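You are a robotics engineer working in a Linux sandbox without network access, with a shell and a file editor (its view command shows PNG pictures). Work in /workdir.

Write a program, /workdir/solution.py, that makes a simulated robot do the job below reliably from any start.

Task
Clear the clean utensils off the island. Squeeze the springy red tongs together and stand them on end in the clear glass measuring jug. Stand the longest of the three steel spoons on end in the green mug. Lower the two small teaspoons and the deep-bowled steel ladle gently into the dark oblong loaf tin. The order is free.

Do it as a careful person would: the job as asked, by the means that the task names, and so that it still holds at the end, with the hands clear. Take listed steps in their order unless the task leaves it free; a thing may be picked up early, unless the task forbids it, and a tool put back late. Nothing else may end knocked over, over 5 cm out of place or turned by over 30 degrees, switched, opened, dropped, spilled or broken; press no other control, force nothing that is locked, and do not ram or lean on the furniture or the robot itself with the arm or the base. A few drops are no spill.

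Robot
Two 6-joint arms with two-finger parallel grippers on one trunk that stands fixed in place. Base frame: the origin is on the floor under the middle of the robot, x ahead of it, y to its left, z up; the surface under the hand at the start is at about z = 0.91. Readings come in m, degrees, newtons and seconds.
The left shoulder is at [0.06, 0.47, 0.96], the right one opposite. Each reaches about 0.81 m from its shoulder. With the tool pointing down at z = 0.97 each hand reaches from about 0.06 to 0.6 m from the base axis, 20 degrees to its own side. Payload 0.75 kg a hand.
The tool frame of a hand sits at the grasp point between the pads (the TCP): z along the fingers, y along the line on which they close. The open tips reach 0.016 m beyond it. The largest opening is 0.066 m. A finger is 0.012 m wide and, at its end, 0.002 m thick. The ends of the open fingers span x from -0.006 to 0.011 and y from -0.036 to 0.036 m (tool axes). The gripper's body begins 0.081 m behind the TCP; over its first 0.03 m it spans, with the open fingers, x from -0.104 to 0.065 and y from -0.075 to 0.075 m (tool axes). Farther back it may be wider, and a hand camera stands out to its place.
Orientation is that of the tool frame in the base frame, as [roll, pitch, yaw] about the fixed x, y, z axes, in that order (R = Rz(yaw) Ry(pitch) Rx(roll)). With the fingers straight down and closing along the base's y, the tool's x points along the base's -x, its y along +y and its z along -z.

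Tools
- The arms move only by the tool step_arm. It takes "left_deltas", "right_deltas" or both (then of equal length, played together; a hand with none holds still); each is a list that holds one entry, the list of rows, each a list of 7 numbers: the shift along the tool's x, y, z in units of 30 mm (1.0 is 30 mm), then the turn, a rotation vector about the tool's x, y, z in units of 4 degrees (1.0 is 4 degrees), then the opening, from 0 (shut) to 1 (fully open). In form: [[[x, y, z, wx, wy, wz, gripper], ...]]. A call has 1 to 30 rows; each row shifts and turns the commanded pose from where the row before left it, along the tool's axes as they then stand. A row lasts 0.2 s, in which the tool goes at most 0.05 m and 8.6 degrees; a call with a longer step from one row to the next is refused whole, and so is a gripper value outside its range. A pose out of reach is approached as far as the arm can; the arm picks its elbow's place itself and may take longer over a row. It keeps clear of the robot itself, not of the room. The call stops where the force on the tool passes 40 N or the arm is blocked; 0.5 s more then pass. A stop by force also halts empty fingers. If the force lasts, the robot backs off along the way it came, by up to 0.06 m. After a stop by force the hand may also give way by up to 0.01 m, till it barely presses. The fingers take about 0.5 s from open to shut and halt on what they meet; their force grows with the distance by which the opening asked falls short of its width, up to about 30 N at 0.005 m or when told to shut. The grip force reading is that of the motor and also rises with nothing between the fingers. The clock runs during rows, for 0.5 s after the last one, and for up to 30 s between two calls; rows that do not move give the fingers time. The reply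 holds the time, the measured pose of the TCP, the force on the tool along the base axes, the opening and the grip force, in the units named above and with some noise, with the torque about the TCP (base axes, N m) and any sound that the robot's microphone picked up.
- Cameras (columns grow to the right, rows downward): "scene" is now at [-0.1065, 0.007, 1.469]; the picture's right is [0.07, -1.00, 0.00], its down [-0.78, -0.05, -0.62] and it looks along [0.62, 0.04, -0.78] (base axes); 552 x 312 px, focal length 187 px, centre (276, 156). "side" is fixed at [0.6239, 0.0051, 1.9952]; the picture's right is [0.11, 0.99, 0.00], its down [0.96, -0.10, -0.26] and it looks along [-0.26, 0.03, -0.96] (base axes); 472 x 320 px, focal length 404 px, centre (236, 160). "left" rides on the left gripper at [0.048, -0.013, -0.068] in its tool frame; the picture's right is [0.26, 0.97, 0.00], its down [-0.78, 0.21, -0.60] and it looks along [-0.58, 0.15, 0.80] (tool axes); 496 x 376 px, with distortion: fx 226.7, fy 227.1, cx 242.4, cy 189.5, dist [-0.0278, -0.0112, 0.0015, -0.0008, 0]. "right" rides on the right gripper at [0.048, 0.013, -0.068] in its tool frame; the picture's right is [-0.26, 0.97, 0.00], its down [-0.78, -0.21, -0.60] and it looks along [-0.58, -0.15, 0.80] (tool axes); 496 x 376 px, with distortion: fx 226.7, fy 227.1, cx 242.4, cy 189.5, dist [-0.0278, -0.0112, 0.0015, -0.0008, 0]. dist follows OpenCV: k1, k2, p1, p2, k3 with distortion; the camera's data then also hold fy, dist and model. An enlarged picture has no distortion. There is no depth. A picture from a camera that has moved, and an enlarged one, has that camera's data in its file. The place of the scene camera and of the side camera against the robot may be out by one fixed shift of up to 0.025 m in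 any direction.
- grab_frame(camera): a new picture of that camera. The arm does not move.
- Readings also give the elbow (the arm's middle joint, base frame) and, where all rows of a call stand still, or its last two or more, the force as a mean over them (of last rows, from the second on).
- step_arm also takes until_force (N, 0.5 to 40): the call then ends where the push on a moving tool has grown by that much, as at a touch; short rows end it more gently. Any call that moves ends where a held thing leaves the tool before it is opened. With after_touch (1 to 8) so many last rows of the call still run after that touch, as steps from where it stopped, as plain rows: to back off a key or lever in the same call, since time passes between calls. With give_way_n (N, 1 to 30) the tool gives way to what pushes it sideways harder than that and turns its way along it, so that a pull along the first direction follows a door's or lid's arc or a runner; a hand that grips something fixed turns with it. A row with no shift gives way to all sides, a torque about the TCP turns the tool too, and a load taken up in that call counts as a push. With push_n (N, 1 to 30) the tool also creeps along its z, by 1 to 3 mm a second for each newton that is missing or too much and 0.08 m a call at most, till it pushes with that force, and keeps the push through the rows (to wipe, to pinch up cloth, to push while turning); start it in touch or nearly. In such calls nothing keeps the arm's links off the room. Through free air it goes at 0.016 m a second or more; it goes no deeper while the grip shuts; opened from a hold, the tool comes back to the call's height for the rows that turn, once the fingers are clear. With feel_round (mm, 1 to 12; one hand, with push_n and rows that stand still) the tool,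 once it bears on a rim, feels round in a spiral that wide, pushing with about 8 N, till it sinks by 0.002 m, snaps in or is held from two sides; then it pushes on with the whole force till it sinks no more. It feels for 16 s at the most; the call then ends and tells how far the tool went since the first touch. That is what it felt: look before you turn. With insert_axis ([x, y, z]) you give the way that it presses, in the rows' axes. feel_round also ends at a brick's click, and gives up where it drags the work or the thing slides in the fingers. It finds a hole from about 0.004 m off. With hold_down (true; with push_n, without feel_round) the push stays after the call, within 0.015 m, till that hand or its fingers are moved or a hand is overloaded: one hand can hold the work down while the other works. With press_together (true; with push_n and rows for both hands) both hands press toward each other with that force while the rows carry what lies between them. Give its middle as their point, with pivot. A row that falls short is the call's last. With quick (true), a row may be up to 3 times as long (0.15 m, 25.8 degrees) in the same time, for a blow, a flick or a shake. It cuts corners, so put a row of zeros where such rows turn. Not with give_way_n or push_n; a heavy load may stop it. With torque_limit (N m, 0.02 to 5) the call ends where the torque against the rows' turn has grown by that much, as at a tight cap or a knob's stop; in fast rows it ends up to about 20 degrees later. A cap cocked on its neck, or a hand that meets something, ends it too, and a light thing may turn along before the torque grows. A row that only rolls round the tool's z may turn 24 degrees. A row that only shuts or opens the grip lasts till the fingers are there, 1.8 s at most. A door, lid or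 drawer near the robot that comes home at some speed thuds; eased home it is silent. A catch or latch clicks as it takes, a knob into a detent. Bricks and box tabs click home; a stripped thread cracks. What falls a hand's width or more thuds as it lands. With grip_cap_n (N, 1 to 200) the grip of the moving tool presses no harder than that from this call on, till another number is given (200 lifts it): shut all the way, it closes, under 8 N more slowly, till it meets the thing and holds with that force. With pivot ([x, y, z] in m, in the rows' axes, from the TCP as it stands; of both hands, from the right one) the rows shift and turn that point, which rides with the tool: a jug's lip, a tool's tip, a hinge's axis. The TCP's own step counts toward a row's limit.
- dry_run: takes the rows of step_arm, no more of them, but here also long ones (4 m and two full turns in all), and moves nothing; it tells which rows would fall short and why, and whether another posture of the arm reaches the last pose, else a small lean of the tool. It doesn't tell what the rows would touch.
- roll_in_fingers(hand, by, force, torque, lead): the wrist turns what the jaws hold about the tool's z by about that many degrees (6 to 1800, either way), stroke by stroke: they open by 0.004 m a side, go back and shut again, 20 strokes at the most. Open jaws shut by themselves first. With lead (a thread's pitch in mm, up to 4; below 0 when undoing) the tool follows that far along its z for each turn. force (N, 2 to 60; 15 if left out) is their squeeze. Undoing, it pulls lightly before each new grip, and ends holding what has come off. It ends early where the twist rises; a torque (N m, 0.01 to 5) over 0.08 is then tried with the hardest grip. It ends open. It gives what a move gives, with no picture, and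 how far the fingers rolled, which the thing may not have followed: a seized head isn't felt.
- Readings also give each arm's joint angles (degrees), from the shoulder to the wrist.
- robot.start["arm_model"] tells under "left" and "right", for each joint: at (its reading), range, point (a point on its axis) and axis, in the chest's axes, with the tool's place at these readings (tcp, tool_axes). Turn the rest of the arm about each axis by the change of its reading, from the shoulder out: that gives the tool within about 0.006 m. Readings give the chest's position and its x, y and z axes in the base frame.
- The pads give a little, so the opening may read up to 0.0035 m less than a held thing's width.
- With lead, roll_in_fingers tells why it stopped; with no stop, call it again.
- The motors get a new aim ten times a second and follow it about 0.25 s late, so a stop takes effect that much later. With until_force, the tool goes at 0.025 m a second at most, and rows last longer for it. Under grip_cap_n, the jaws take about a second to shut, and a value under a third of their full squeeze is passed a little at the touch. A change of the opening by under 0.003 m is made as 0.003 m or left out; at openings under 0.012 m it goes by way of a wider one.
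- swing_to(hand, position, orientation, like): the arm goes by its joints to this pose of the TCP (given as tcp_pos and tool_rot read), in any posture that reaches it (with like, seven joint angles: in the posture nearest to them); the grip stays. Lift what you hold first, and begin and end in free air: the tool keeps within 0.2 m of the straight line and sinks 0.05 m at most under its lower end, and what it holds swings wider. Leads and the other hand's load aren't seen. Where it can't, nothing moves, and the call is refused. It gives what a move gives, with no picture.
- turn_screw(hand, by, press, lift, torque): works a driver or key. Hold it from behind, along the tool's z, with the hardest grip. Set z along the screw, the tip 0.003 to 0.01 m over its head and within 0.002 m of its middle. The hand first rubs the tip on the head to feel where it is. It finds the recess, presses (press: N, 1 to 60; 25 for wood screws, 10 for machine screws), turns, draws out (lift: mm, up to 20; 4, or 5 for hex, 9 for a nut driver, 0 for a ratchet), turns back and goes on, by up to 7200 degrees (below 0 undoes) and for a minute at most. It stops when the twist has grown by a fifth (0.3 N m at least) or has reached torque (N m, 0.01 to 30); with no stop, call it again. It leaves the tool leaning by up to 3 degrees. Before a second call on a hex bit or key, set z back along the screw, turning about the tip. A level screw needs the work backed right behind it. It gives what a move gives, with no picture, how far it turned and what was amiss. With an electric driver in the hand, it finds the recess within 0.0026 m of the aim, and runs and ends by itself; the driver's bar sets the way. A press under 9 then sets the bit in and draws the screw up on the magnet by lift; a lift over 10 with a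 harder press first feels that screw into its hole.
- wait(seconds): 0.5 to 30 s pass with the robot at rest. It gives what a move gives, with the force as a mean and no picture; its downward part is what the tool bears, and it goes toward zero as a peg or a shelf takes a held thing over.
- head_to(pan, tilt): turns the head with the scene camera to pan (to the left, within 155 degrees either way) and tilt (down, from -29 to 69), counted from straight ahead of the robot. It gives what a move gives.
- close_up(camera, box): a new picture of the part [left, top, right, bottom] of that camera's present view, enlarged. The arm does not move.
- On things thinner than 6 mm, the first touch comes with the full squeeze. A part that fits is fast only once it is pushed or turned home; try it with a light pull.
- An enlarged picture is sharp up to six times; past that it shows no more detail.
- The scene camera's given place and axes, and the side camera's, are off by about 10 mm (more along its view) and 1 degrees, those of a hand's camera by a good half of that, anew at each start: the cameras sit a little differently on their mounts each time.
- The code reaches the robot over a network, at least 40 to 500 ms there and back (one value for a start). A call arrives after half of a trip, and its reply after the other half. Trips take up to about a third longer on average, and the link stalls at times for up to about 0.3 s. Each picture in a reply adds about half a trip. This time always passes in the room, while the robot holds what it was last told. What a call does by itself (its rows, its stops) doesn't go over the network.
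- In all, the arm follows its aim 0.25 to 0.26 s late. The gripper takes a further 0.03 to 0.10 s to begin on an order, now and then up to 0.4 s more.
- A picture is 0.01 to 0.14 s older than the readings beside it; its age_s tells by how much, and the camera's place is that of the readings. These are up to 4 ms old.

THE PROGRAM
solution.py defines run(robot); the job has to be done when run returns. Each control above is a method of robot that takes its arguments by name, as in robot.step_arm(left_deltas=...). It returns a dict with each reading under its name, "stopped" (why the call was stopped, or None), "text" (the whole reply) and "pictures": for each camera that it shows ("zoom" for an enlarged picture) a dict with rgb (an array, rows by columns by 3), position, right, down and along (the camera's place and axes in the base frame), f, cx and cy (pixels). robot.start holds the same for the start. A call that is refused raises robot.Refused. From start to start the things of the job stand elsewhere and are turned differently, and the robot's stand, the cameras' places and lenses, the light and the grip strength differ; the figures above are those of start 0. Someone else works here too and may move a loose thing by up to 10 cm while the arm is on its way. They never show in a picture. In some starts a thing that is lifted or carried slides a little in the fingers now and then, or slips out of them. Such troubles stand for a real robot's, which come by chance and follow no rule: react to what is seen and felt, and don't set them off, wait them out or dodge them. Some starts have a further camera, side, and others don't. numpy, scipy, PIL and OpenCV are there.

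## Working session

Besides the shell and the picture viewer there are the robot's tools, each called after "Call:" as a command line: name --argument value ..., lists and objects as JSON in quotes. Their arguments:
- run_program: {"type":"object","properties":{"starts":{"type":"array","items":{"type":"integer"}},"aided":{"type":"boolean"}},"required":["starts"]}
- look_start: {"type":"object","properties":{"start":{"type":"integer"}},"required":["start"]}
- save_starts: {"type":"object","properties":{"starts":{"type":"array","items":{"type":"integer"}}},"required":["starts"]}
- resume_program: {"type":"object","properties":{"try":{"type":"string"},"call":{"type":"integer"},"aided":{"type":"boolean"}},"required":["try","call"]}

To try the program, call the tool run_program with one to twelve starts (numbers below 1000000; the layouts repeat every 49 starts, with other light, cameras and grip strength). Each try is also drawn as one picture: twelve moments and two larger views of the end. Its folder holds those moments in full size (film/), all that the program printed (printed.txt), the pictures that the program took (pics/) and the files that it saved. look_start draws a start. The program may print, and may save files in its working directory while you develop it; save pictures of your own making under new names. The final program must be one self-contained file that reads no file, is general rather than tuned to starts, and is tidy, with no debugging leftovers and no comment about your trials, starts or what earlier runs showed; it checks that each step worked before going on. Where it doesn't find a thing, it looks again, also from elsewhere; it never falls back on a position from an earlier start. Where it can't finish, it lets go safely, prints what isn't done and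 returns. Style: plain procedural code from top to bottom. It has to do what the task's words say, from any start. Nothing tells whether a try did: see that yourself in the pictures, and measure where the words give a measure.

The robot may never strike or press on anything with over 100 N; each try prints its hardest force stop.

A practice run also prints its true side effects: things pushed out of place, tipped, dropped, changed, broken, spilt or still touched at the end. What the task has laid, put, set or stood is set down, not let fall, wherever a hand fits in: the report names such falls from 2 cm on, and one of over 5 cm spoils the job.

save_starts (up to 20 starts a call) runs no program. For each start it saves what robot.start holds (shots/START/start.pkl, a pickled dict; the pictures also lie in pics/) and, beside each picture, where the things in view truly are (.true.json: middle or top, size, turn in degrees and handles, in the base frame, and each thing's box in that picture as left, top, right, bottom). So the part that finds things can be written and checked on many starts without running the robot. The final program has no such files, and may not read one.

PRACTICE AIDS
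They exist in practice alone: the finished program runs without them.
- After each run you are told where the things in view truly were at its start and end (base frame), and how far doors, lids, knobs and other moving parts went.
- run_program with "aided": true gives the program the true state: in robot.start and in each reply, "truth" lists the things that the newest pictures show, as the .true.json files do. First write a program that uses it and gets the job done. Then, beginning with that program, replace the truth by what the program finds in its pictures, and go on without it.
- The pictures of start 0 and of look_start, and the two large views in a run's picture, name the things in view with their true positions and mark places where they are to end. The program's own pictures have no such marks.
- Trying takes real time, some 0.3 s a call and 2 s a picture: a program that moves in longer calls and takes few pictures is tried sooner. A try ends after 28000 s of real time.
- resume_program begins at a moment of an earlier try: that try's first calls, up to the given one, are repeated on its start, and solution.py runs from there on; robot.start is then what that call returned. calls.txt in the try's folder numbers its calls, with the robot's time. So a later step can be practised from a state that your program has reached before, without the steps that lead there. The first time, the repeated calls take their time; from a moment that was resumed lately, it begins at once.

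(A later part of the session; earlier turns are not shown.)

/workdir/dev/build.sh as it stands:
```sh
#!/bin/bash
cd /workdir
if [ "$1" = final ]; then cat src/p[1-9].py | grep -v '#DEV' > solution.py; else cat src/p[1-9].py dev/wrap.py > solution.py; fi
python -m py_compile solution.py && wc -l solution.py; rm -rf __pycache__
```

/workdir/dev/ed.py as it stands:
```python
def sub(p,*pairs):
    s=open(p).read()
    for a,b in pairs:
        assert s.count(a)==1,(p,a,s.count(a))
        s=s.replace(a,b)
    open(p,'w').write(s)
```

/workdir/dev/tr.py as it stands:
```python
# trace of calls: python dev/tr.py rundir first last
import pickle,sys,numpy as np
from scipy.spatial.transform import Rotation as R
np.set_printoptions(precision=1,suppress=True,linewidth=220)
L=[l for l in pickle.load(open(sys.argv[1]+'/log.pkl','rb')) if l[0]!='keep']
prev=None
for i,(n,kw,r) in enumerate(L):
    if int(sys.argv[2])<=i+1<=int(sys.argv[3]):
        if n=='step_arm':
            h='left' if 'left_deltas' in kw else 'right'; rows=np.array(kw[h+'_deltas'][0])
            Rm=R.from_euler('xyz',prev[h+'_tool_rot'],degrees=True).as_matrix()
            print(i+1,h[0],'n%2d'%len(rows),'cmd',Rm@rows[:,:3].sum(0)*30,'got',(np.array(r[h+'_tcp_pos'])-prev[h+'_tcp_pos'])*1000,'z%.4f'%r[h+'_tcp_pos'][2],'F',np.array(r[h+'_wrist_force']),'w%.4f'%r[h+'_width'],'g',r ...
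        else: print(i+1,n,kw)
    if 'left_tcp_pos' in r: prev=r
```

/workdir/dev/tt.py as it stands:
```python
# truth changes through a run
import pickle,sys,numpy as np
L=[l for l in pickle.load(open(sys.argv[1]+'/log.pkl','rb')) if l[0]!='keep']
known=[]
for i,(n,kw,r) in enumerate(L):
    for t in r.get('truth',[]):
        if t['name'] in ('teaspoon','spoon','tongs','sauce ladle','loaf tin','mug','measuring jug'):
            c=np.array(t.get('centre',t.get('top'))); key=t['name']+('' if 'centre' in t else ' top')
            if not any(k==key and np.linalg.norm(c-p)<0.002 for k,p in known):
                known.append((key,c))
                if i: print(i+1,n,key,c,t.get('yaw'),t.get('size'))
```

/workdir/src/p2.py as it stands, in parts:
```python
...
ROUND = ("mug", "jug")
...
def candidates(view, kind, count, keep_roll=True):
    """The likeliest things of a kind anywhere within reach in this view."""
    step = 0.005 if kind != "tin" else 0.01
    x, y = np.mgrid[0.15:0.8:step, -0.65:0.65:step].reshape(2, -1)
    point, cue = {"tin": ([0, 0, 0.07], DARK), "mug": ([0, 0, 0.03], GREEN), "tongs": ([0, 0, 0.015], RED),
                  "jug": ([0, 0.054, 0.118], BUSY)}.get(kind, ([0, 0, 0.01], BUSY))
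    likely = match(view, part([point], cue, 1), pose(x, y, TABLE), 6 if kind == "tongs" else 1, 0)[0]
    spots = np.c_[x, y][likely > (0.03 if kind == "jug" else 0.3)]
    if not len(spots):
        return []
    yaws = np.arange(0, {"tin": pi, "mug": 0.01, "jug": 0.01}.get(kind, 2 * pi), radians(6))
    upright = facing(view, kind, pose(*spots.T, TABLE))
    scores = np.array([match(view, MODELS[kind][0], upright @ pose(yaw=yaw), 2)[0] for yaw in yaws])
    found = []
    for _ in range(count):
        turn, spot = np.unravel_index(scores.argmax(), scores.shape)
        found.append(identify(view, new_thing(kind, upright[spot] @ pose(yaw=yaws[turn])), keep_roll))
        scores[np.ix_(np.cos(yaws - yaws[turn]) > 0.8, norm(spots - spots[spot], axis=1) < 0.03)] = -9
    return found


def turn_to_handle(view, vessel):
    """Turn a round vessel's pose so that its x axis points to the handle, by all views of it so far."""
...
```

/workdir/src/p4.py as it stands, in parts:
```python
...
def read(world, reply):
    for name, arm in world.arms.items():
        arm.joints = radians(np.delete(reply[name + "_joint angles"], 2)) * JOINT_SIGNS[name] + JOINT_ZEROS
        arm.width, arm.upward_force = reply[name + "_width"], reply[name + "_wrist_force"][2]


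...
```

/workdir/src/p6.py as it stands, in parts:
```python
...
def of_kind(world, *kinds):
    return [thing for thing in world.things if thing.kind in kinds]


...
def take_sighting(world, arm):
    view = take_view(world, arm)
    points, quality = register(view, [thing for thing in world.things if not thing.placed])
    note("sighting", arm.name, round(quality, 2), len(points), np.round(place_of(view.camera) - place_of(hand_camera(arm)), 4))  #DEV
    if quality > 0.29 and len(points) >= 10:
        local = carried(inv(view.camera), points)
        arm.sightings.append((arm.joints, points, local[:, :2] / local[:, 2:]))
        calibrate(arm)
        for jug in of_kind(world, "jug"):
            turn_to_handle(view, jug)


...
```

View /workdir/dev/m.png

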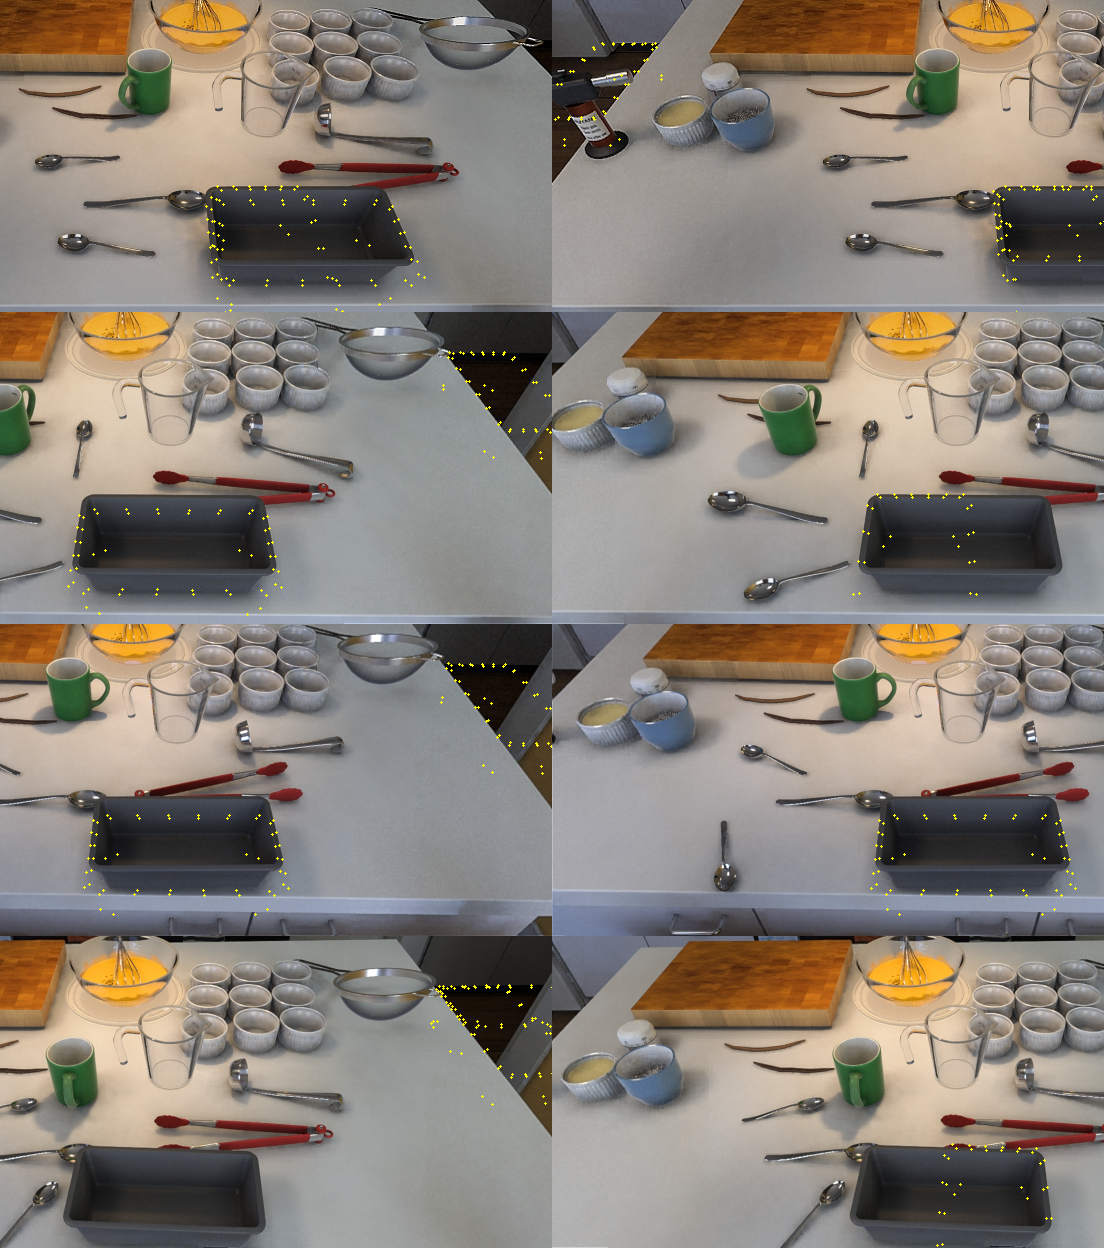

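```bash
cd /workdir && export OMP_NUM_THREADS=1; python - <<'E'
exec(open('dev/ed.py').read())
sub('src/p2.py',
('''    step = 0.005 if kind != "tin" else 0.01
    x, y = np.mgrid[0.15:0.8:step, -0.65:0.65:step].reshape(2, -1)
''','''    step, side = (0.01, 0.45) if kind == "tin" else (0.005, 0.57)
    x, y = np.mgrid[0.15:0.8:step, -side:side:step].reshape(2, -1)
'''))
E
(timeout 570 python dev/fake.py 0 'runs/01[2-5]*' > /tmp/a.txt & timeout 570 python dev/fake.py 1 'runs/01[2-5]*' > /tmp/b.txt; wait); sort /tmp/a.txt /tmp/b.txt | cut -c1-200
```

```text
50 29s missing [] err [2.1 1.9 1.8 2.5 2.8 0.2 0.9 1.4] yaw [  9.1  -0.2 177.8   1.4  -0.1  -0.7  -0.7] score [81 89 83 58 63 66 67 67] []
52 28s missing [] err [2.1 1.2 2.6 3.5 1.5 0.5 0.4 0.9] yaw [ -11.6   -2.1 -178.8   -2.3   -1.    -2.    -0.7] score [81 84 89 61 61 64 67 68] []
53 23s missing [] err [1.4 2.5 1.7 4.1 1.4 1.7 2.  1.9] yaw [   5.7    0.5 -178.8    2.6    0.2    0.5    0.6] score [79 88 91 60 69 75 71 72] []
55 27s missing [] err [1.1 1.2 2.6 2.4 2.4 0.9 0.8 2. ] yaw [  -7.2    0.6 -175.7    0.8    0.4    0.4    0.7] score [79 87 98 54 67 74 76 73] []
56 27s missing [] err [2.9 2.2 1.  3.6 3.1 0.7 1.3 3.5] yaw [  -7.1   -1.  -178.8    1.    -0.2   -0.5   -0.3] score [81 89 98 62 66 73 70 75] []
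57 22s missing [] err [3.5 1.  2.5 2.2 2.7 2.2 2.  4.6] yaw [ 35.   -2.1 178.3   0.8  -1.1  -2.2  -1.3] score [78 85 75 60 63 68 66 70] []
58 23s missing [] err [1.1 1.1 0.6 2.8 3.  1.  0.5 0.9] yaw [   3.    -0.6 -178.8   -2.4   -1.    -0.6   -0.5] score [73 88 97 60 62 76 69 71] []
60 20s missing [] err [3.2 1.8 2.2 4.6 7.8 1.6 2.8 3.3] yaw [  13.     0.2 -175.4   -1.6    0.8    0.4    1.3] score [79 88 90 58 62 65 72 65] []
60 28s missing [] err [3.2 3.1 1.  4.1 7.3 1.1 2.3 2.9] yaw [ 13.    0.1 178.9  -2.    0.7   0.4   1. ] score [79 88 91 58 62 66 71 64] []
62 26s missing [] err [1.7 1.9 2.5 0.7 3.7 0.8 1.3 0.5] yaw [   5.7   -1.5 -178.8    0.6   -1.3   -1.    -0.2] score [79 86 94 64 70 63 72 68] []
63 30s missing [] err [5.7 3.4 1.9 1.7 4.7 2.9 2.2 2.6] yaw [  -6.3    1.2 -177.2   -0.4    0.2    0.2    1.9] score [80 88 79 59 68 68 70 70] []
66 28s missing [] err [4.5 6.2 4.  2.5 2.7 0.6 3.3 3.4] yaw [  3.5   2.1 177.5   3.2   1.4   1.6   1.1] score [79 88 95 55 64 70 72 69] []
67 26s missing [] err [3.5 2.3 1.9 5.6 3.3 1.1 2.2 2.2] yaw [  -0.5    0.6 -178.8    2.1    0.2   -0.     0.8] score [81 89 81 57 58 72 72 68] []
68 28s missing [] err [1.4 1.1 0.9 1.3 2.5 0.8 0.4 0.4] yaw [   7.1    0.9 -176.2    0.1    0.8    0.6    0.1] score [80 87 95 57 66 72 67 67] []
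71 28s missing [] err [2.6 3.  2.  2.8 1.1 0.9 0.5 1.5] yaw [ 35.   -1.6 178.3   3.1  -0.6  -1.   -0.7] score [84 90 98 62 71 67 64 68] []
72 30s missing [] err [0.3 1.5 1.4 2.5 3.4 1.  1.6 1.3] yaw [   4.    -1.2 -178.8   -2.8   -0.9   -0.5   -0.6] score [82 90 98 63 67 75 69 63] []
73 28s missing [] err [0.1 1.5 3.2 2.  2.5 0.5 1.8 1.7] yaw [ 174.    -0.6 -178.8   -1.8   -0.4   -0.2   -0.1] score [74 85 64 58 64 64 70 69] []
74 29s missing [] err [3.7 4.7 3.1 4.8 3.  1.6 3.7 4. ] yaw [  -8.9   -0.1 -175.9    2.9    0.9    0.     0.7] score [73 88 76 57 65 73 73 70] []
75 29s missing [] err [1.3 0.8 2.3 2.7 3.5 1.  1.7 2.6] yaw [-179.    -0.7  178.3    1.2   -0.9    0.4   -0.4] score [76 85 95 60 61 66 64 68] []
76 25s missing [] err [2.8 5.9 2.2 1.5 2.2 0.1 0.7 2.5] yaw [   1.7   -0.9 -178.8   -2.3   -0.3   -1.     0.1] score [79 89 87 60 62 72 74 64] []
77 31s missing [] err [1.5 1.7 1.3 2.8 3.5 0.4 1.2 1.1] yaw [-176.    -0.4 -178.8   -1.4    0.2    0.4   -0.8] score [75 89 95 62 65 74 68 69] []
78 30s missing [] err [4.3 1.1 2.3 0.2 2.7 0.5 1.3 0.7] yaw [   6.5   -0.2 -178.8   -2.8   -0.6   -1.    -0.2] score [74 84 88 60 63 70 70 68] []
79 30s missing [] err [2.3 1.3 1.2 1.2 5.  0.5 1.2 0.9] yaw [176.    0.4 177.5  -2.   -0.1  -0.4  -0.7] score [77 89 95 58 62 74 66 68] []
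```

```bash
cd /workdir && export OMP_NUM_THREADS=1; python - <<'E'
exec(open('dev/ed.py').read())
sub('src/p6.py',
('''        for jug in of_kind(world, "jug"):
            turn_to_handle(view, jug)
''','''        for vessel in of_kind(world, *ROUND):
            turn_to_handle(view, vessel)
'''))
E
for r in 014_start50 015_start74 014_start68; do echo == $r; awk '$2=="plan"{k=$3} k=="ladle"' runs/$r/notes.txt | grep -E ' (held|placing|in|lower|relieved|set) ' | cut -c1-110 | tail -13; python dev/tt.py runs/$r | grep ladle | tail -6; done
```

```text
== 014_start50
131 lower 0.0057 0.0064 5.8 0.0379
132 lower 0.0057 0.0057 4.5 0.0379
133 lower 0.0036 0.0016 15.2 0.0384
134 relieved 0.0021 7.5
138 held ladle 0 0.0122 1.01 0.77 [-7. -2.  0. -0.  3.]
138 placing 0.3 [0. 0. 0. 0. 0.]
141 held ladle 0 0.0122 1.04 0.99 [ 0.  3. -0. -1. -0.]
142 in [-0.0025  0.0001  0.0008] -3.0 0.0122
143 in [ 0.004   0.0015 -0.0012] 6.6 0.0122
144 in [-0.0025  0.0011 -0.0005] 5.1 0.0122
145 lower 0.0057 0.0025 15.8 0.013
146 relieved 0.0032 13.3
146 set down 0.0197 [-0.0023  0.0015  0.0137] 0.0127
139 step_arm sauce ladle [ 0.302 -0.084  1.038] 92.0 [0.201, 0.056, 0.059]
142 step_arm sauce ladle [ 0.297 -0.082  1.038] 92.0 [0.201, 0.056, 0.059]
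143 step_arm sauce ladle [ 0.304 -0.08   0.986] 92.0 [0.201, 0.056, 0.059]
144 step_arm sauce ladle [ 0.297 -0.08   0.959] 92.0 [0.201, 0.056, 0.059]
145 step_arm sauce ladle [ 0.297 -0.078  0.955] 91.0 [0.201, 0.056, 0.059]
147 step_arm sauce ladle [ 0.314 -0.078  0.938] 89.0 [0.201, 0.056, 0.059]
== 015_start74
135 lower 0.0057 0.0101 8.8 0.0379
139 held ladle 0 0.0122 1.03 0.91 [1. 2. 1. 0. 4.]
139 placing 0.3 [0. 0. 0. 0. 0.]
142 held ladle 0 0.0122 1.01 0.95 [ 1. -2.  0.  2. -2.]
143 in [-0.0006  0.0006 -0.0009] -9.0 0.0122
144 in [-0.0007  0.0001 -0.0023] 5.2 0.0122
145 in [-0.0003 -0.0002  0.0015] 5.3 0.0122
146 lower 0.0057 0.0059 5.7 0.0126
147 lower 0.0057 0.0006 16.8 0.0126
148 relieved 0.0051 2.8
148 set down 0.017 [ 0.0029 -0.0005  0.011 ] 0.0126
143 step_arm sauce ladle [ 0.332 -0.034  1.038] 93.0 [0.201, 0.056, 0.059]
144 step_arm sauce ladle [ 0.332 -0.034  0.987] 94.0 [0.201, 0.056, 0.059]
145 step_arm sauce ladle [ 0.332 -0.035  0.962] 93.0 [0.201, 0.056, 0.059]
146 step_arm sauce ladle [ 0.332 -0.034  0.956] 93.0 [0.201, 0.056, 0.059]
147 step_arm sauce ladle [ 0.336 -0.034  0.956] 93.0 [0.201, 0.056, 0.059]
149 step_arm sauce ladle [ 0.349 -0.032  0.938] 93.0 [0.201, 0.056, 0.059]
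== 014_start68
131 lower 0.0057 0.0064 4.8 0.038
132 lower 0.0057 0.0054 6.3 0.038
133 lower 0.0028 0.0029 6.0 0.038
137 held ladle 0 0.0128 1.14 1.07 [-0.  0.  1.  3.  1.]
137 placing 0.3 [0.    0.    0.    0.    3.142]
140 held ladle 0 0.0128 1.0 0.88 [ 2.  4. -1.  2.  1.]
141 in [ 0.003  -0.0004  0.0007] 3.9 0.0128
142 in [-0.0022  0.0006 -0.0004] 6.2 0.0128
143 in [ 0.0039 -0.002   0.0013] 6.6 0.0128
144 lower 0.0057 0.0048 10.1 0.0133
145 lower 0.0057 0.0006 18.3 0.0131
146 relieved 0.0051 7.8
146 set down 0.0179 [ 0.0075 -0.0011  0.0119] 0.0131
138 step_arm sauce ladle [ 0.28  -0.047  1.037] -90.0 [0.201, 0.056, 0.059]
141 step_arm sauce ladle [ 0.288 -0.048  1.035] -87.0 [0.201, 0.056, 0.059]
142 step_arm sauce ladle [ 0.284 -0.048  0.984] -88.0 [0.201, 0.056, 0.059]
143 step_arm sauce ladle [ 0.289 -0.049  0.957] -87.0 [0.201, 0.056, 0.059]
144 step_arm sauce ladle [ 0.292 -0.047  0.953] -87.0 [0.201, 0.056, 0.059]
147 step_arm sauce ladle [ 0.273 -0.045  0.938] -96.0 [0.201, 0.056, 0.059]
```

```bash
cd /workdir && dev/build.sh; rm -rf runs/00[4-7]*
```

```text
1473 solution.py
```

Call:
run_program --starts '[75,80,81,83,84,85]' --aided true

```text
start 75: the program ran to its end; ended at 467 s after 245 calls; force stops 0; side effects: none; picture: runs/016_start75/film.png
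truly, at the start (base frame, m): tongs middle [0.405, -0.135, 0.925], turned 90.0 degrees; measuring jug top [0.58, -0.03, 0.917], turned -90.0 degrees; spoon middle [0.39, 0.18, 0.919], turned -90.0 degrees; mug top [0.537, 0.136, 0.917], turned -179.0 degrees; teaspoon middle [0.49, 0.268, 0.917], turned -74.0 degrees; loaf tin middle [0.284, -0.016, 0.945], turned -93.0 degrees; teaspoon middle [0.278, 0.181, 0.917], turned -33.0 degrees; sauce ladle middle [0.522, -0.226, 0.94], turned 71.0 degrees; mug middle [0.519, 0.135, 0.957], turned -179.0 degrees; measuring jug middle [0.58, -0.007, 0.969], turned -90.0 degrees
truly, at the end (base frame, m): tongs middle [0.603, -0.037, 1.053], turned -172.0 degrees; measuring jug top [0.58, -0.03, 0.917], turned -90.0 degrees; spoon middle [0.563, 0.126, 0.993], turned 163.0 degrees; mug top [0.537, 0.136, 0.917], turned -179.0 degrees; teaspoon middle [0.309, -0.02, 0.921], turned -94.0 degrees; loaf tin middle [0.286, -0.017, 0.945], turned -94.0 degrees; teaspoon middle [0.276, -0.014, 0.921], turned -97.0 degrees; sauce ladle middle [0.298, -0.018, 0.938], turned 80.0 degrees; sugar bowl middle [0.545, 0.5, 0.946], turned -90.0 degrees; baked custard middle [0.56, 0.615, 0.934], turned -60.0 degrees; kitchen torch middle [0.535, 0.719, 0.98], turned -70.0 degrees
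truly, parts that move: torch gas knob turns from 0 (shut) to 90 (open) degrees: 0 at the start, 0 to 0 on the way, 0 at the end; kitchen timer dial turns from 0 (shut) to 355 (open) degrees: 0 at the start, 0 to 0 on the way, 0 at the end
Setback: the teaspoon is not where it was.

start 80: the program ran to its end; ended at 394 s after 234 calls; force stops 0; side effects: none; picture: runs/016_start80/film.png
truly, at the start (base frame, m): tongs middle [0.455, -0.135, 0.925], turned 90.0 degrees; measuring jug top [0.576, -0.002, 0.917], turned 101.0 degrees; spoon middle [0.446, 0.148, 0.919], turned -93.0 degrees; mug top [0.562, 0.19, 0.917], turned -131.0 degrees; teaspoon middle [0.526, 0.351, 0.917], turned -22.0 degrees; loaf tin middle [0.328, -0.025, 0.945], turned 95.0 degrees; teaspoon middle [0.363, 0.341, 0.917], turned 24.0 degrees; sauce ladle middle [0.528, -0.24, 0.94], turned 89.0 degrees; mug middle [0.55, 0.176, 0.957], turned -131.0 degrees; measuring jug middle [0.58, -0.025, 0.969], turned 101.0 degrees; split vanilla pod middle [0.655, 0.279, 0.912], turned -98.0 degrees
truly, at the end (base frame, m): tongs middle [0.594, -0.009, 1.053], turned -176.0 degrees; measuring jug top [0.576, -0.002, 0.917], turned 101.0 degrees; spoon middle [0.587, 0.179, 0.993], turned 169.0 degrees; mug top [0.562, 0.19, 0.917], turned -131.0 degrees; teaspoon middle [0.324, -0.027, 0.921], turned -89.0 degrees; loaf tin middle [0.328, -0.026, 0.945], turned 96.0 degrees; teaspoon middle [0.353, -0.027, 0.921], turned -83.0 degrees; sauce ladle middle [0.314, -0.024, 0.946], turned 101.0 degrees; sugar bowl middle [0.595, 0.5, 0.946], turned -90.0 degrees
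truly, parts that move: kitchen timer dial turns from 0 (shut) to 355 (open) degrees: 0 at the start, 0 to 0 on the way, 0 at the end; torch gas knob turns from 0 (shut) to 90 (open) degrees: 0 at the start, 0 to 0 on the way, 0 at the end

start 81: the program ran to its end; ended at 411 s after 229 calls; force stops 0; side effects: none; picture: runs/016_start81/film.png
truly, at the start (base frame, m): tongs middle [0.405, -0.185, 0.925], turned 90.0 degrees; measuring jug top [0.58, -0.08, 0.917], turned -90.0 degrees; spoon middle [0.39, 0.13, 0.919], turned -90.0 degrees; mug top [0.557, 0.164, 0.917], turned 14.0 degrees; teaspoon middle [0.462, 0.265, 0.917], turned 92.0 degrees; loaf tin middle [0.3, -0.08, 0.945], turned -90.0 degrees; teaspoon middle [0.282, 0.251, 0.917], turned 10.0 degrees; sauce ladle middle [0.5, -0.356, 0.94], turned 75.0 degrees; measuring jug middle [0.58, -0.057, 0.969], turned -90.0 degrees; mug middle [0.574, 0.168, 0.957], turned 14.0 degrees; split vanilla pod middle [0.605, 0.229, 0.912], turned -98.0 degrees
truly, at the end (base frame, m): tongs middle [0.61, -0.088, 1.053], turned -175.0 degrees; measuring jug top [0.58, -0.08, 0.917], turned -90.0 degrees; spoon middle [0.583, 0.156, 0.993], turned 169.0 degrees; mug top [0.557, 0.164, 0.917], turned 14.0 degrees; teaspoon middle [0.323, -0.072, 0.921], turned 90.0 degrees; loaf tin middle [0.3, -0.08, 0.945], turned -90.0 degrees; teaspoon middle [0.28, -0.085, 0.921], turned -89.0 degrees; sauce ladle middle [0.3, -0.081, 0.944], turned 92.0 degrees; torch gas knob middle [0.525, 0.695, 1.058], turned to 0.0 degrees (shut 0.0, open 90.0); sugar bowl middle [0.545, 0.45, 0.946], turned -90.0 degrees; torch igniter middle [0.514, 0.724, 1.03], slid to -0.0 (shut 0.0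, open 0.005); kitchen torch middle [0.535, 0.669, 0.98], turned -70.0 degrees; baked custard middle [0.56, 0.565, 0.934], turned -60.0 degrees
truly, parts that move: torch gas knob turns from 0 (shut) to 90 (open) degrees: 0 at the start, 0 to 0 on the way, 0 at the end; torch igniter slides from 0 (shut) to 5 (open) mm: -0 at the start, -0 to -0 on the way, -0 at the end; kitchen timer dial turns from 0 (shut) to 355 (open) degrees: 0 at the start, 0 to 0 on the way, 0 at the end

start 83: the program ran to its end; ended at 541 s after 324 calls; force stops 0; side effects: sauce ladle was let fall 2 cm into its place; picture: runs/016_start83/film.png
truly, at the start (base frame, m): tongs middle [0.405, -0.185, 0.925], turned 90.0 degrees; measuring jug top [0.58, -0.08, 0.917], turned -90.0 degrees; spoon middle [0.393, 0.197, 0.919], turned 2.0 degrees; mug top [0.573, 0.104, 0.917], turned 10.0 degrees; teaspoon middle [0.469, 0.057, 0.917], turned 104.0 degrees; loaf tin middle [0.3, -0.08, 0.945], turned -90.0 degrees; teaspoon middle [0.29, 0.28, 0.917], turned 168.0 degrees; sauce ladle middle [0.508, -0.307, 0.94], turned -114.0 degrees; sugar bowl middle [0.545, 0.45, 0.946], turned -90.0 degrees; baked custard middle [0.56, 0.565, 0.934], turned -60.0 degrees; kitchen torch middle [0.535, 0.669, 0.98], turned -70.0 degrees; measuring jug middle [0.58, -0.057, 0.969], turned -90.0 degrees; kitchen timer dial middle [0.665, 0.53, 0.958], turned to 0.0 degrees (shut 0.0, open 355.0); kitchen timer middle [0.665, 0.53, 0.927], turned -100.0 degrees; mug middle [0.591, 0.107, 0.957], turned 10.0 degrees
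truly, at the end (base frame, m): tongs middle [0.624, -0.079, 1.049], turned -164.0 degrees; measuring jug top [0.58, -0.08, 0.917], turned -90.0 degrees; spoon middle [0.595, 0.087, 0.993], turned 130.0 degrees; mug top [0.573, 0.104, 0.917], turned 10.0 degrees; teaspoon middle [0.322, -0.086, 0.921], turned 77.0 degrees; loaf tin middle [0.301, -0.078, 0.945], turned -90.0 degrees; teaspoon middle [0.292, -0.078, 0.921], turned -90.0 degrees; sauce ladle middle [0.318, -0.084, 0.94], turned 87.0 degrees; sugar bowl middle [0.545, 0.45, 0.946], turned -90.0 degrees; baked custard middle [0.56, 0.565, 0.934], turned -60.0 degrees; kitchen torch middle [0.535, 0.669, 0.98], turned -70.0 degrees
truly, parts that move: kitchen timer dial turns from 0 (shut) to 355 (open) degrees: 0 at the start, 0 to 0 on the way, 0 at the end; torch gas knob turns from 0 (shut) to 90 (open) degrees: 0 at the start, 0 to 0 on the way, 0 at the end
Setback: the ladle doesn't go down into the tin.
Setback: the ladle is not where it was.
Setback: the ladle is not where it was.
Not done: the ladle has not been put in the tin.

start 84: the program ran to its end; ended at 520 s after 305 calls; force stops 1, the hardest at 40 N; side effects: teaspoon was dropped, not set down; teaspoon was let fall 7 cm into its place; picture: runs/016_start84/film.png
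truly, at the start (base frame, m): tongs middle [0.405, -0.185, 0.925], turned 90.0 degrees; measuring jug top [0.58, -0.08, 0.917], turned -90.0 degrees; spoon middle [0.381, 0.185, 0.919], turned 88.0 degrees; mug top [0.47, 0.145, 0.917], turned -65.0 degrees; teaspoon middle [0.499, 0.233, 0.917], turned 179.0 degrees; loaf tin middle [0.3, -0.08, 0.945], turned -90.0 degrees; teaspoon middle [0.319, 0.305, 0.917], turned 83.0 degrees; sauce ladle middle [0.52, -0.363, 0.94], turned 73.0 degrees; mug middle [0.478, 0.129, 0.957], turned -65.0 degrees; measuring jug middle [0.58, -0.057, 0.969], turned -90.0 degrees; split vanilla pod middle [0.605, 0.229, 0.912], turned -98.0 degrees
truly, at the end (base frame, m): tongs middle [0.624, -0.086, 1.049], turned -173.0 degrees; measuring jug top [0.58, -0.08, 0.917], turned -90.0 degrees; spoon middle [0.483, 0.122, 0.993], turned 125.0 degrees; mug top [0.47, 0.145, 0.917], turned -65.0 degrees; teaspoon middle [0.598, 0.267, 0.917], turned -142.0 degrees; loaf tin middle [0.295, -0.08, 0.945], turned -90.0 degrees; teaspoon middle [0.326, -0.076, 0.921], turned 90.0 degrees; sauce ladle middle [0.284, -0.083, 0.941], turned 94.0 degrees; sugar bowl middle [0.545, 0.45, 0.946], turned -90.0 degrees; baked custard middle [0.56, 0.565, 0.934], turned -60.0 degrees; kitchen torch middle [0.535, 0.669, 0.98], turned -70.0 degrees; mug middle [0.478, 0.129, 0.957], turned -65.0 degrees
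truly, parts that move: torch gas knob turns from 0 (shut) to 90 (open) degrees: 0 at the start, 0 to 0 on the way, 0 at the end; kitchen timer dial turns from 0 (shut) to 355 (open) degrees: 0 at the start, 0 to 0 on the way, 0 at the end; torch igniter slides from 0 (shut) to 5 (open) mm: -0 at the start, -0 to -0 on the way, -0 at the end
Setback: the left arm was stopped in row 8 (left hand): the held thing left the tool; the commanded pose is now the measured one.
Not done: the teaspoon has not been put in the tin.

start 85: the program ran to its end; ended at 386 s after 233 calls; force stops 0; side effects: none; picture: runs/016_start85/film.png
truly, at the start (base frame, m): tongs middle [0.405, -0.185, 0.925], turned 90.0 degrees; measuring jug top [0.515, -0.061, 0.917], turned -79.0 degrees; spoon middle [0.39, 0.13, 0.919], turned -90.0 degrees; mug top [0.557, 0.155, 0.917], turned 105.0 degrees; teaspoon middle [0.402, 0.321, 0.917], turned 63.0 degrees; loaf tin middle [0.3, -0.08, 0.945], turned -90.0 degrees; teaspoon middle [0.313, 0.135, 0.917], turned 73.0 degrees; sauce ladle middle [0.522, -0.257, 0.94], turned 108.0 degrees; measuring jug middle [0.511, -0.039, 0.969], turned -79.0 degrees; mug middle [0.552, 0.172, 0.957], turned 105.0 degrees; split vanilla pod middle [0.605, 0.229, 0.912], turned -98.0 degrees
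truly, at the end (base frame, m): tongs middle [0.558, -0.052, 1.049], turned -154.0 degrees; measuring jug top [0.515, -0.061, 0.917], turned -79.0 degrees; spoon middle [0.583, 0.147, 0.993], turned 163.0 degrees; mug top [0.557, 0.155, 0.917], turned 105.0 degrees; teaspoon middle [0.283, -0.074, 0.923], turned 95.0 degrees; loaf tin middle [0.297, -0.08, 0.945], turned -90.0 degrees; teaspoon middle [0.33, -0.079, 0.923], turned 93.0 degrees; sauce ladle middle [0.303, -0.082, 0.944], turned 90.0 degrees; sugar bowl middle [0.545, 0.45, 0.946], turned -90.0 degrees; kitchen torch middle [0.534, 0.669, 0.98], turned -70.0 degrees; baked custard middle [0.56, 0.565, 0.934], turned -60.0 degrees; kitchen timer dial middle [0.665, 0.53, 0.958], turned to 0.0 degrees (shut 0.0, open 355.0)
truly, parts that move: kitchen timer dial turns from 0 (shut) to 355 (open) degrees: 0 at the start, 0 to 0 on the way, 0 at the end; torch gas knob turns from 0 (shut) to 90 (open) degrees: 0 at the start, 0 to 0 on the way, 0 at the end; torch igniter slides from 0 (shut) to 5 (open) mm: -0 at the start, -0 to -0 on the way, -0 at the end
```

```bash
cd /workdir && export OMP_NUM_THREADS=1; python dev/au.py runs/016*; r=016_start83; awk '$2=="plan"{k=$3} k=="ladle"' runs/$r/notes.txt | grep -vE ' (way|sidestep|there) ' | cut -c1-150 | head -50; python dev/tt.py runs/$r | grep -E 'ladle|tin' | tail -16; echo; r=016_start84; grep -vE ' (way|sidestep|lower|sighting) ' runs/$r/notes.txt | sed -n '12,200p' | awk '$2=="plan"{k=$3} k!="ladle" && k!="spoon" ' | grep -v there | cut -c1-150 | head -90; python dev/tt.py runs/$r | grep teaspoon | head -30
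```

```text
016_start75 | falls tea 1 tea 1 lad 3 spo 6 ton 1 | 
016_start80 | falls tea 1 tea 1 lad 11 spo 7 ton 0 | 
016_start81 | falls tea 0 tea 1 lad 0 spo 8 ton 0 | 
016_start83 | falls tea 0 tea 0 spo 11 ton 3 | 
016_start84 | falls tea 1 lad 3 spo 7 ton 3 | loaf tin 4mm@81(teaspoon:set)
016_start85 | falls tea 1 tea 1 lad 0 spo 11 ton 4 | 
121 plan ladle 0.3 0.0 ('right', 0, (-0.012), array([0., 0., 0.]))
128 look 0.01 ladle 0.62 0 [ 0.0009 -0.0061  0.    ]
130 look 0.004 ladle 0.79 0 [0.0011 0.0036 0.    ]
131 down [0.0004 0.0003 0.0012]
132 down [ 0.0008 -0.0005  0.0011]
133 lower 0.0057 0.0067 6.3 0.038
134 lower 0.0057 0.0056 6.6 0.038
135 lower 0.0033 0.001 15.5 0.0374
136 relieved 0.0023 13.1
136 touch 0.0016 [ 0.0008 -0.0001  0.0008]
137 shut 0.0124 [ 0.0005 -0.0007  0.0007]
140 held ladle 0 0.013 1.03 0.12 [  4.  -0.   3. -47.   1.]
140 placing 45.3 [ 0.     0.001  0.041 -0.238  0.007]
143 held ladle 0 0.0128 0.89 0.83 [-7.  0.  0. -0.  3.]
144 in [0.0015 0.0012 0.0005] -0.6 0.0128
145 in [-0.0019  0.0004  0.0003] 4.9 0.0128
147 STOP stopped in row 4 (right hand): the held thing left the tool; the commanded pose is now the measured one
148 TROUBLE the ladle doesn't go down into the tin
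156 find ladle None [(0.54), (0.54), (0.38), (0.36)] [(0.4), (0.29), (0.36)] (array([ 0.721, -0.299,  0.91 ]), 0)
277 plan ladle 7.0 5.6 ('left', 1, (-0.049), array([-3., 11.,  0.]))
284 look 0.01 ladle 0.59 -1.45 [0.0449 0.0126 0.    ]
284 TROUBLE the ladle is not where it was
291 find ladle None [(0.54), (0.54), (0.38), (0.36)] [(0.4), (0.3), (0.23)] (array([ 0.72 , -0.299,  0.91 ]), 0)
293 find ladle left [] [] None
297 find ladle right [(0.32)] [(0.44)] (array([0.597, 0.266, 0.91 ]), 0)
300 find ladle right [(0.42), (0.35), (0.34), (0.32)] [(0.44)] (array([ 0.694, -0.346,  0.91 ]), 0.7)
304 find ladle left [(0.3)] [(0.29)] (array([0.732, 0.362, 0.91 ]), 0)
310 find ladle right [(0.44), (0.42), (0.39)] [(0.36), (0.39), (0.5)] (array([0.561, 0.162, 0.91 ]), -1.45)
311 plan ladle 5.6 4.6 ('left', 1, (-0.05), array([-5., 11., -0.]))
318 look 0.01 ladle 0.5 0 [0.0334 0.0425 0.    ]
318 TROUBLE the ladle is not where it was
325 find ladle None [(0.54), (0.38), (0.36), (0.36)] [(0.4), (0.31), (0.22)] (array([ 0.721, -0.299,  0.91 ]), 0)
325 cpu 155.978625456
138 step_arm sauce ladle [ 0.501 -0.318  1.029] -115.0 [0.201, 0.056, 0.059]
141 step_arm sauce ladle [ 0.299 -0.088  1.035] 89.0 [0.201, 0.056, 0.059]
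144 step_arm sauce ladle [ 0.295 -0.08   1.036] 93.0 [0.201, 0.056, 0.059]
145 step_arm sauce ladle [ 0.292 -0.08   0.986] 92.0 [0.201, 0.056, 0.059]
146 step_arm sauce ladle [ 0.296 -0.08   0.969] 91.0 [0.201, 0.056, 0.059]
147 step_arm loaf tin [ 0.301 -0.078  0.945] -90.0 [0.25, 0.13, 0.07]
147 step_arm sauce ladle [ 0.318 -0.084  0.94 ] 87.0 [0.201, 0.056, 0.059]

49 arm [-0.8  0.3 -0.1  2.   1.3 -2.6] [-0.0044  0.0001  0.0047]
49 plan teaspoon 2.9 0.7 ('left', 0, (-0.003), array([11., -1.,  0.]))
56 look 0.01 teaspoon 0.7 0 [-0.0004 -0.0025  0.    ]
58 look 0.004 teaspoon 0.71 0 [-0.0004 -0.0007  0.    ]
59 down [ 0.0013  0.0004 -0.001 ]
60 down [-0.0004  0.0021 -0.0001]
64 relieved 0.0051 11.5
64 touch 0.0044 [-0.0004 -0.0002  0.0034]
65 STOP stopped in row 1 (left hand): the force on the tool passed its limit at 40 N (the readings are from after the stop); the commanded pose is now
66 shut 0.005 [-0.0034 -0.0003 -0.0004]
69 held teaspoon 0 0.005 1.05 0.94 [ 2.  0. -1. -1.  0.]
69 placing 2.4 [ 0.007 -0.016  0.04  -0.138  0.008]
72 held teaspoon 0 0.005 0.84 0.78 [-1. -1. -0. -2.  0.]
73 in [ 0.0013 -0.0001 -0.0018] -4.8 0.005
74 in [-0.002   0.0005  0.001 ] 6.2 0.005
75 in [ 0.0023 -0.0034  0.0049] 3.7 0.005
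80 relieved 0.0049 5.6
80 set down 0.0056 [ 0.0019 -0.0021 -0.0004] 0.0055
84 inside teaspoon 0.39 [-0.006 -0.001 -0.185  0.108  0.046]
88 plan teaspoon 3.2 0.9 ('left', 0, (-0.011), array([-11.,   4.,   1.]))
95 look 0.01 teaspoon 0.8 0 [-0.0039 -0.0001  0.    ]
97 look 0.004 teaspoon 0.76 0 [-0.0006  0.0003  0.    ]
98 down [-0.0023 -0.0016  0.0006]
99 down [0.0007 0.0017 0.0002]
102 touch -0.0002 [ 0.0022  0.0009 -0.0013]
103 shut 0.0055 [-0.0003  0.0015 -0.002 ]
104 STOP stopped in row 8 (left hand): the held thing left the tool; the commanded pose is now the measured one
104 TROUBLE the left arm was stopped in row 8 (left hand): the held thing left the tool; the commanded pose is now the measured one
112 find teaspoon None [(0.54), (0.51), (0.47), (0.28)] [(0.15), (0.24), (0.23)] (array([0.649, 0.322, 0.91 ]), 0)
190 plan tongs 4.9 3.5 ('right', 1, (-0.021), array([-2.,  5.,  3.]))
197 look 0.01 tongs 0.69 0 [-0.0006  0.0008  0.    ]
199 look 0.004 tongs 0.65 0 [0.0003 0.0012 0.    ]
200 down [ 0.0001 -0.0001  0.0011]
201 down [ 0.0007 -0.0014 -0.0004]
203 touch -0.0011 [ 0.0001 -0.0015  0.0038]
204 shut 0.012 [-0.0003  0.0002 -0.0023]
207 held tongs 0 0.012 1.1 1.0 [ 0. -1. -2. -1.  0.]
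207 placing 1.0 [ 0.301  0.257 -0.   ]
210 held tongs 0 0.012 1.02 0.92 [-1.  0.  1.  3.  0.]
211 in [ 0.0005 -0.0007 -0.0004] -9.7 0.012
212 in [-0.0004  0.0025  0.0019] 3.3 0.012
213 in [ 0.0009 -0.002   0.0002] 5.3 0.012
218 relieved 0.0108 4.2
218 set down 0.0109 [ 0.0023 -0.0025  0.0049] 0.012
223 inside tongs 0.82 [-0.208  0.097 -0.031]
228 find teaspoon None [(0.55), (0.54), (0.44), (0.43)] [(0.24), (0.4)] (array([0.736, 0.03 , 0.91 ]), 0)
231 find teaspoon left [(0.32)] [(0.41)] (array([0.589, 0.267, 0.91 ]), 0)
235 find teaspoon right [(0.29)] [(0.4)] (array([ 0.75 , -0.073,  0.91 ]), 0)
238 find teaspoon left [] [] None
242 find teaspoon right [(0.37)] [(0.42)] (array([0.591, 0.217, 0.91 ]), 0)
246 find teaspoon left [(0.37)] [(0.41)] (array([0.584, 0.185, 0.91 ]), 0)
249 find teaspoon right [] [] None
252 find teaspoon left [] [] None
256 find teaspoon left [(0.28)] [(0.19)] (array([0.584, 0.269, 0.91 ]), 0)
260 find teaspoon right [(0.31)] [(0.04)] (array([ 0.771, -0.106,  0.91 ]), 0)
263 find teaspoon left [] [] None
267 find teaspoon right [(0.38)] [(0.39)] (array([0.591, 0.216, 0.91 ]), 0)
271 find teaspoon left [(0.39)] [(0.43)] (array([0.587, 0.184, 0.91 ]), 0)
275 find teaspoon right [(0.33)] [(0.02)] (array([ 0.215, -0.163,  0.91 ]), 0)
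279 find teaspoon left [(0.35)] [(0.25)] (array([0.525, 0.062, 0.91 ]), 0)
283 find teaspoon left [(0.33)] [(0.43)] (array([0.588, 0.267, 0.91 ]), 0)
287 find teaspoon right [(0.35)] [(0.04)] (array([ 0.773, -0.107,  0.91 ]), 0)
290 find teaspoon left [] [] None
294 find teaspoon right [(0.37)] [(0.39)] (array([0.588, 0.211, 0.91 ]), 0)
298 find teaspoon left [(0.4)] [(0.43)] (array([0.587, 0.186, 0.91 ]), 0)
302 find teaspoon right [(0.31)] [(0.31)] (array([0.411, 0.114, 0.91 ]), 0)
305 find teaspoon left [] [] None
306 cpu 132.291983751
65 step_arm teaspoon [0.316 0.304 0.917] 82.0 [0.14, 0.029, 0.014]
67 step_arm teaspoon [0.315 0.306 1.029] 81.0 [0.14, 0.029, 0.014]
70 step_arm teaspoon [ 0.317 -0.074  1.022] 88.0 [0.14, 0.029, 0.014]
73 step_arm teaspoon [ 0.317 -0.075  1.015] 88.0 [0.14, 0.029, 0.014]
74 step_arm teaspoon [ 0.315 -0.074  0.969] 89.0 [0.14, 0.029, 0.014]
75 step_arm teaspoon [ 0.32  -0.078  0.943] 89.0 [0.14, 0.029, 0.014]
76 step_arm teaspoon [ 0.318 -0.075  0.931] 89.0 [0.14, 0.029, 0.014]
77 step_arm teaspoon [ 0.318 -0.075  0.928] 89.0 [0.14, 0.029, 0.014]
78 step_arm teaspoon [ 0.319 -0.076  0.923] 89.0 [0.14, 0.029, 0.014]
81 step_arm teaspoon [ 0.318 -0.075  0.921] 92.0 [0.14, 0.029, 0.014]
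104 step_arm teaspoon [0.598 0.267 0.917] -142.0 [0.14, 0.029, 0.014]
137 step_arm teaspoon [ 0.313 -0.076  0.924] 85.0 [0.14, 0.029, 0.014]
138 step_arm teaspoon [ 0.315 -0.076  0.922] 83.0 [0.14, 0.029, 0.014]
141 step_arm teaspoon [ 0.326 -0.076  0.921] 90.0 [0.14, 0.029, 0.014]
```

```bash
cd /workdir && export OMP_NUM_THREADS=1; cat dev/pc.py; python dev/tr.py runs/016_start84 104 113 | cut -c1-150; python dev/tr.py runs/016_start84 229 232 | cut -c1-150;  python dev/pc.py runs/016_start84 2 1.3 108 109 230 231
```

```text
# pictures of calls: python dev/pc.py run ncols scale n1 n2 ...
exec(open('dev/v1.py').read())
L=[l for l in load(sys.argv[1]) if l[0]!='keep']; ims=[]
for n in sys.argv[4:]:
    for p in L[int(n)-1][2].get('pictures',{}).values():
        im=p['rgb'][:,:,::-1].copy(); cv2.putText(im,n,(5,15),0,0.5,(0,255,255),1); ims.append(im)
sheet(ims,int(sys.argv[2]),sc=float(sys.argv[3]))
104 l n 8 cmd [  1.   -2.9 134.2] got [ -3.2  -2.2 107.8] z1.0330 F [ 2.1 -1.4  3.4] w0.0000 g 21.0 t2.5 {'grip_cap_n': 200} stopped in row 8 (left ha
105 l n 1 cmd [0. 0. 0.] got [-0.1 -0.1 -0.2] z1.0328 F [-2.3  0.9  0.2] w0.0140 g 0.1 t1.1 {'grip_cap_n': 200} 
106 l n12 cmd [-211.9   43.5  239.5] got [-216.8  210.1  192.8] z1.2256 F [12.6  1.5 11.6] w0.0660 g 0.0 t3.3 {'grip_cap_n': 200} 
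107 r n 5 cmd [-13.7  -0.7  11.9] got [-10.1  -0.5   7.4] z1.2300 F [-0.4 -1.2 -8.5] w0.0660 g 0.0 t1.9 {'grip_cap_n': 200} 
108 close_up {'camera': 'scene', 'box': [214, 90, 432, 213]}
109 close_up {'camera': 'scene', 'box': [121, 90, 339, 213]}
110 close_up {'camera': 'scene', 'box': [168, 106, 268, 162]}
111 close_up {'camera': 'scene', 'box': [160, 100, 257, 155]}
112 close_up {'camera': 'scene', 'box': [182, 93, 274, 145]}
113 l n 5 cmd [ 26.1   0.5 -13.1] got [20.6 -4.8 -6.9] z1.2185 F [ 1.7 -1.4  4.7] w0.0660 g 0.0 t10.1 {'grip_cap_n': 200} 
229 l n 9 cmd [  77.6 -202.2  -15.2] got [ 138.1 -171.   -88.5] z1.1320 F [-19.6  10.7 -13.6] w0.0655 g 0.0 t9.4 {'grip_cap_n': 7} 
230 grab_frame {'camera': 'left'}
231 close_up {'camera': 'left', 'box': [105, 85, 411, 317]}
232 l n 9 cmd [-165.    95.9  115.2] got [-137.7  167.9   88.5] z1.2205 F [13.8  2.5  9.7] w0.0655 g 0.1 t3.7 {'grip_cap_n': 7} 
```

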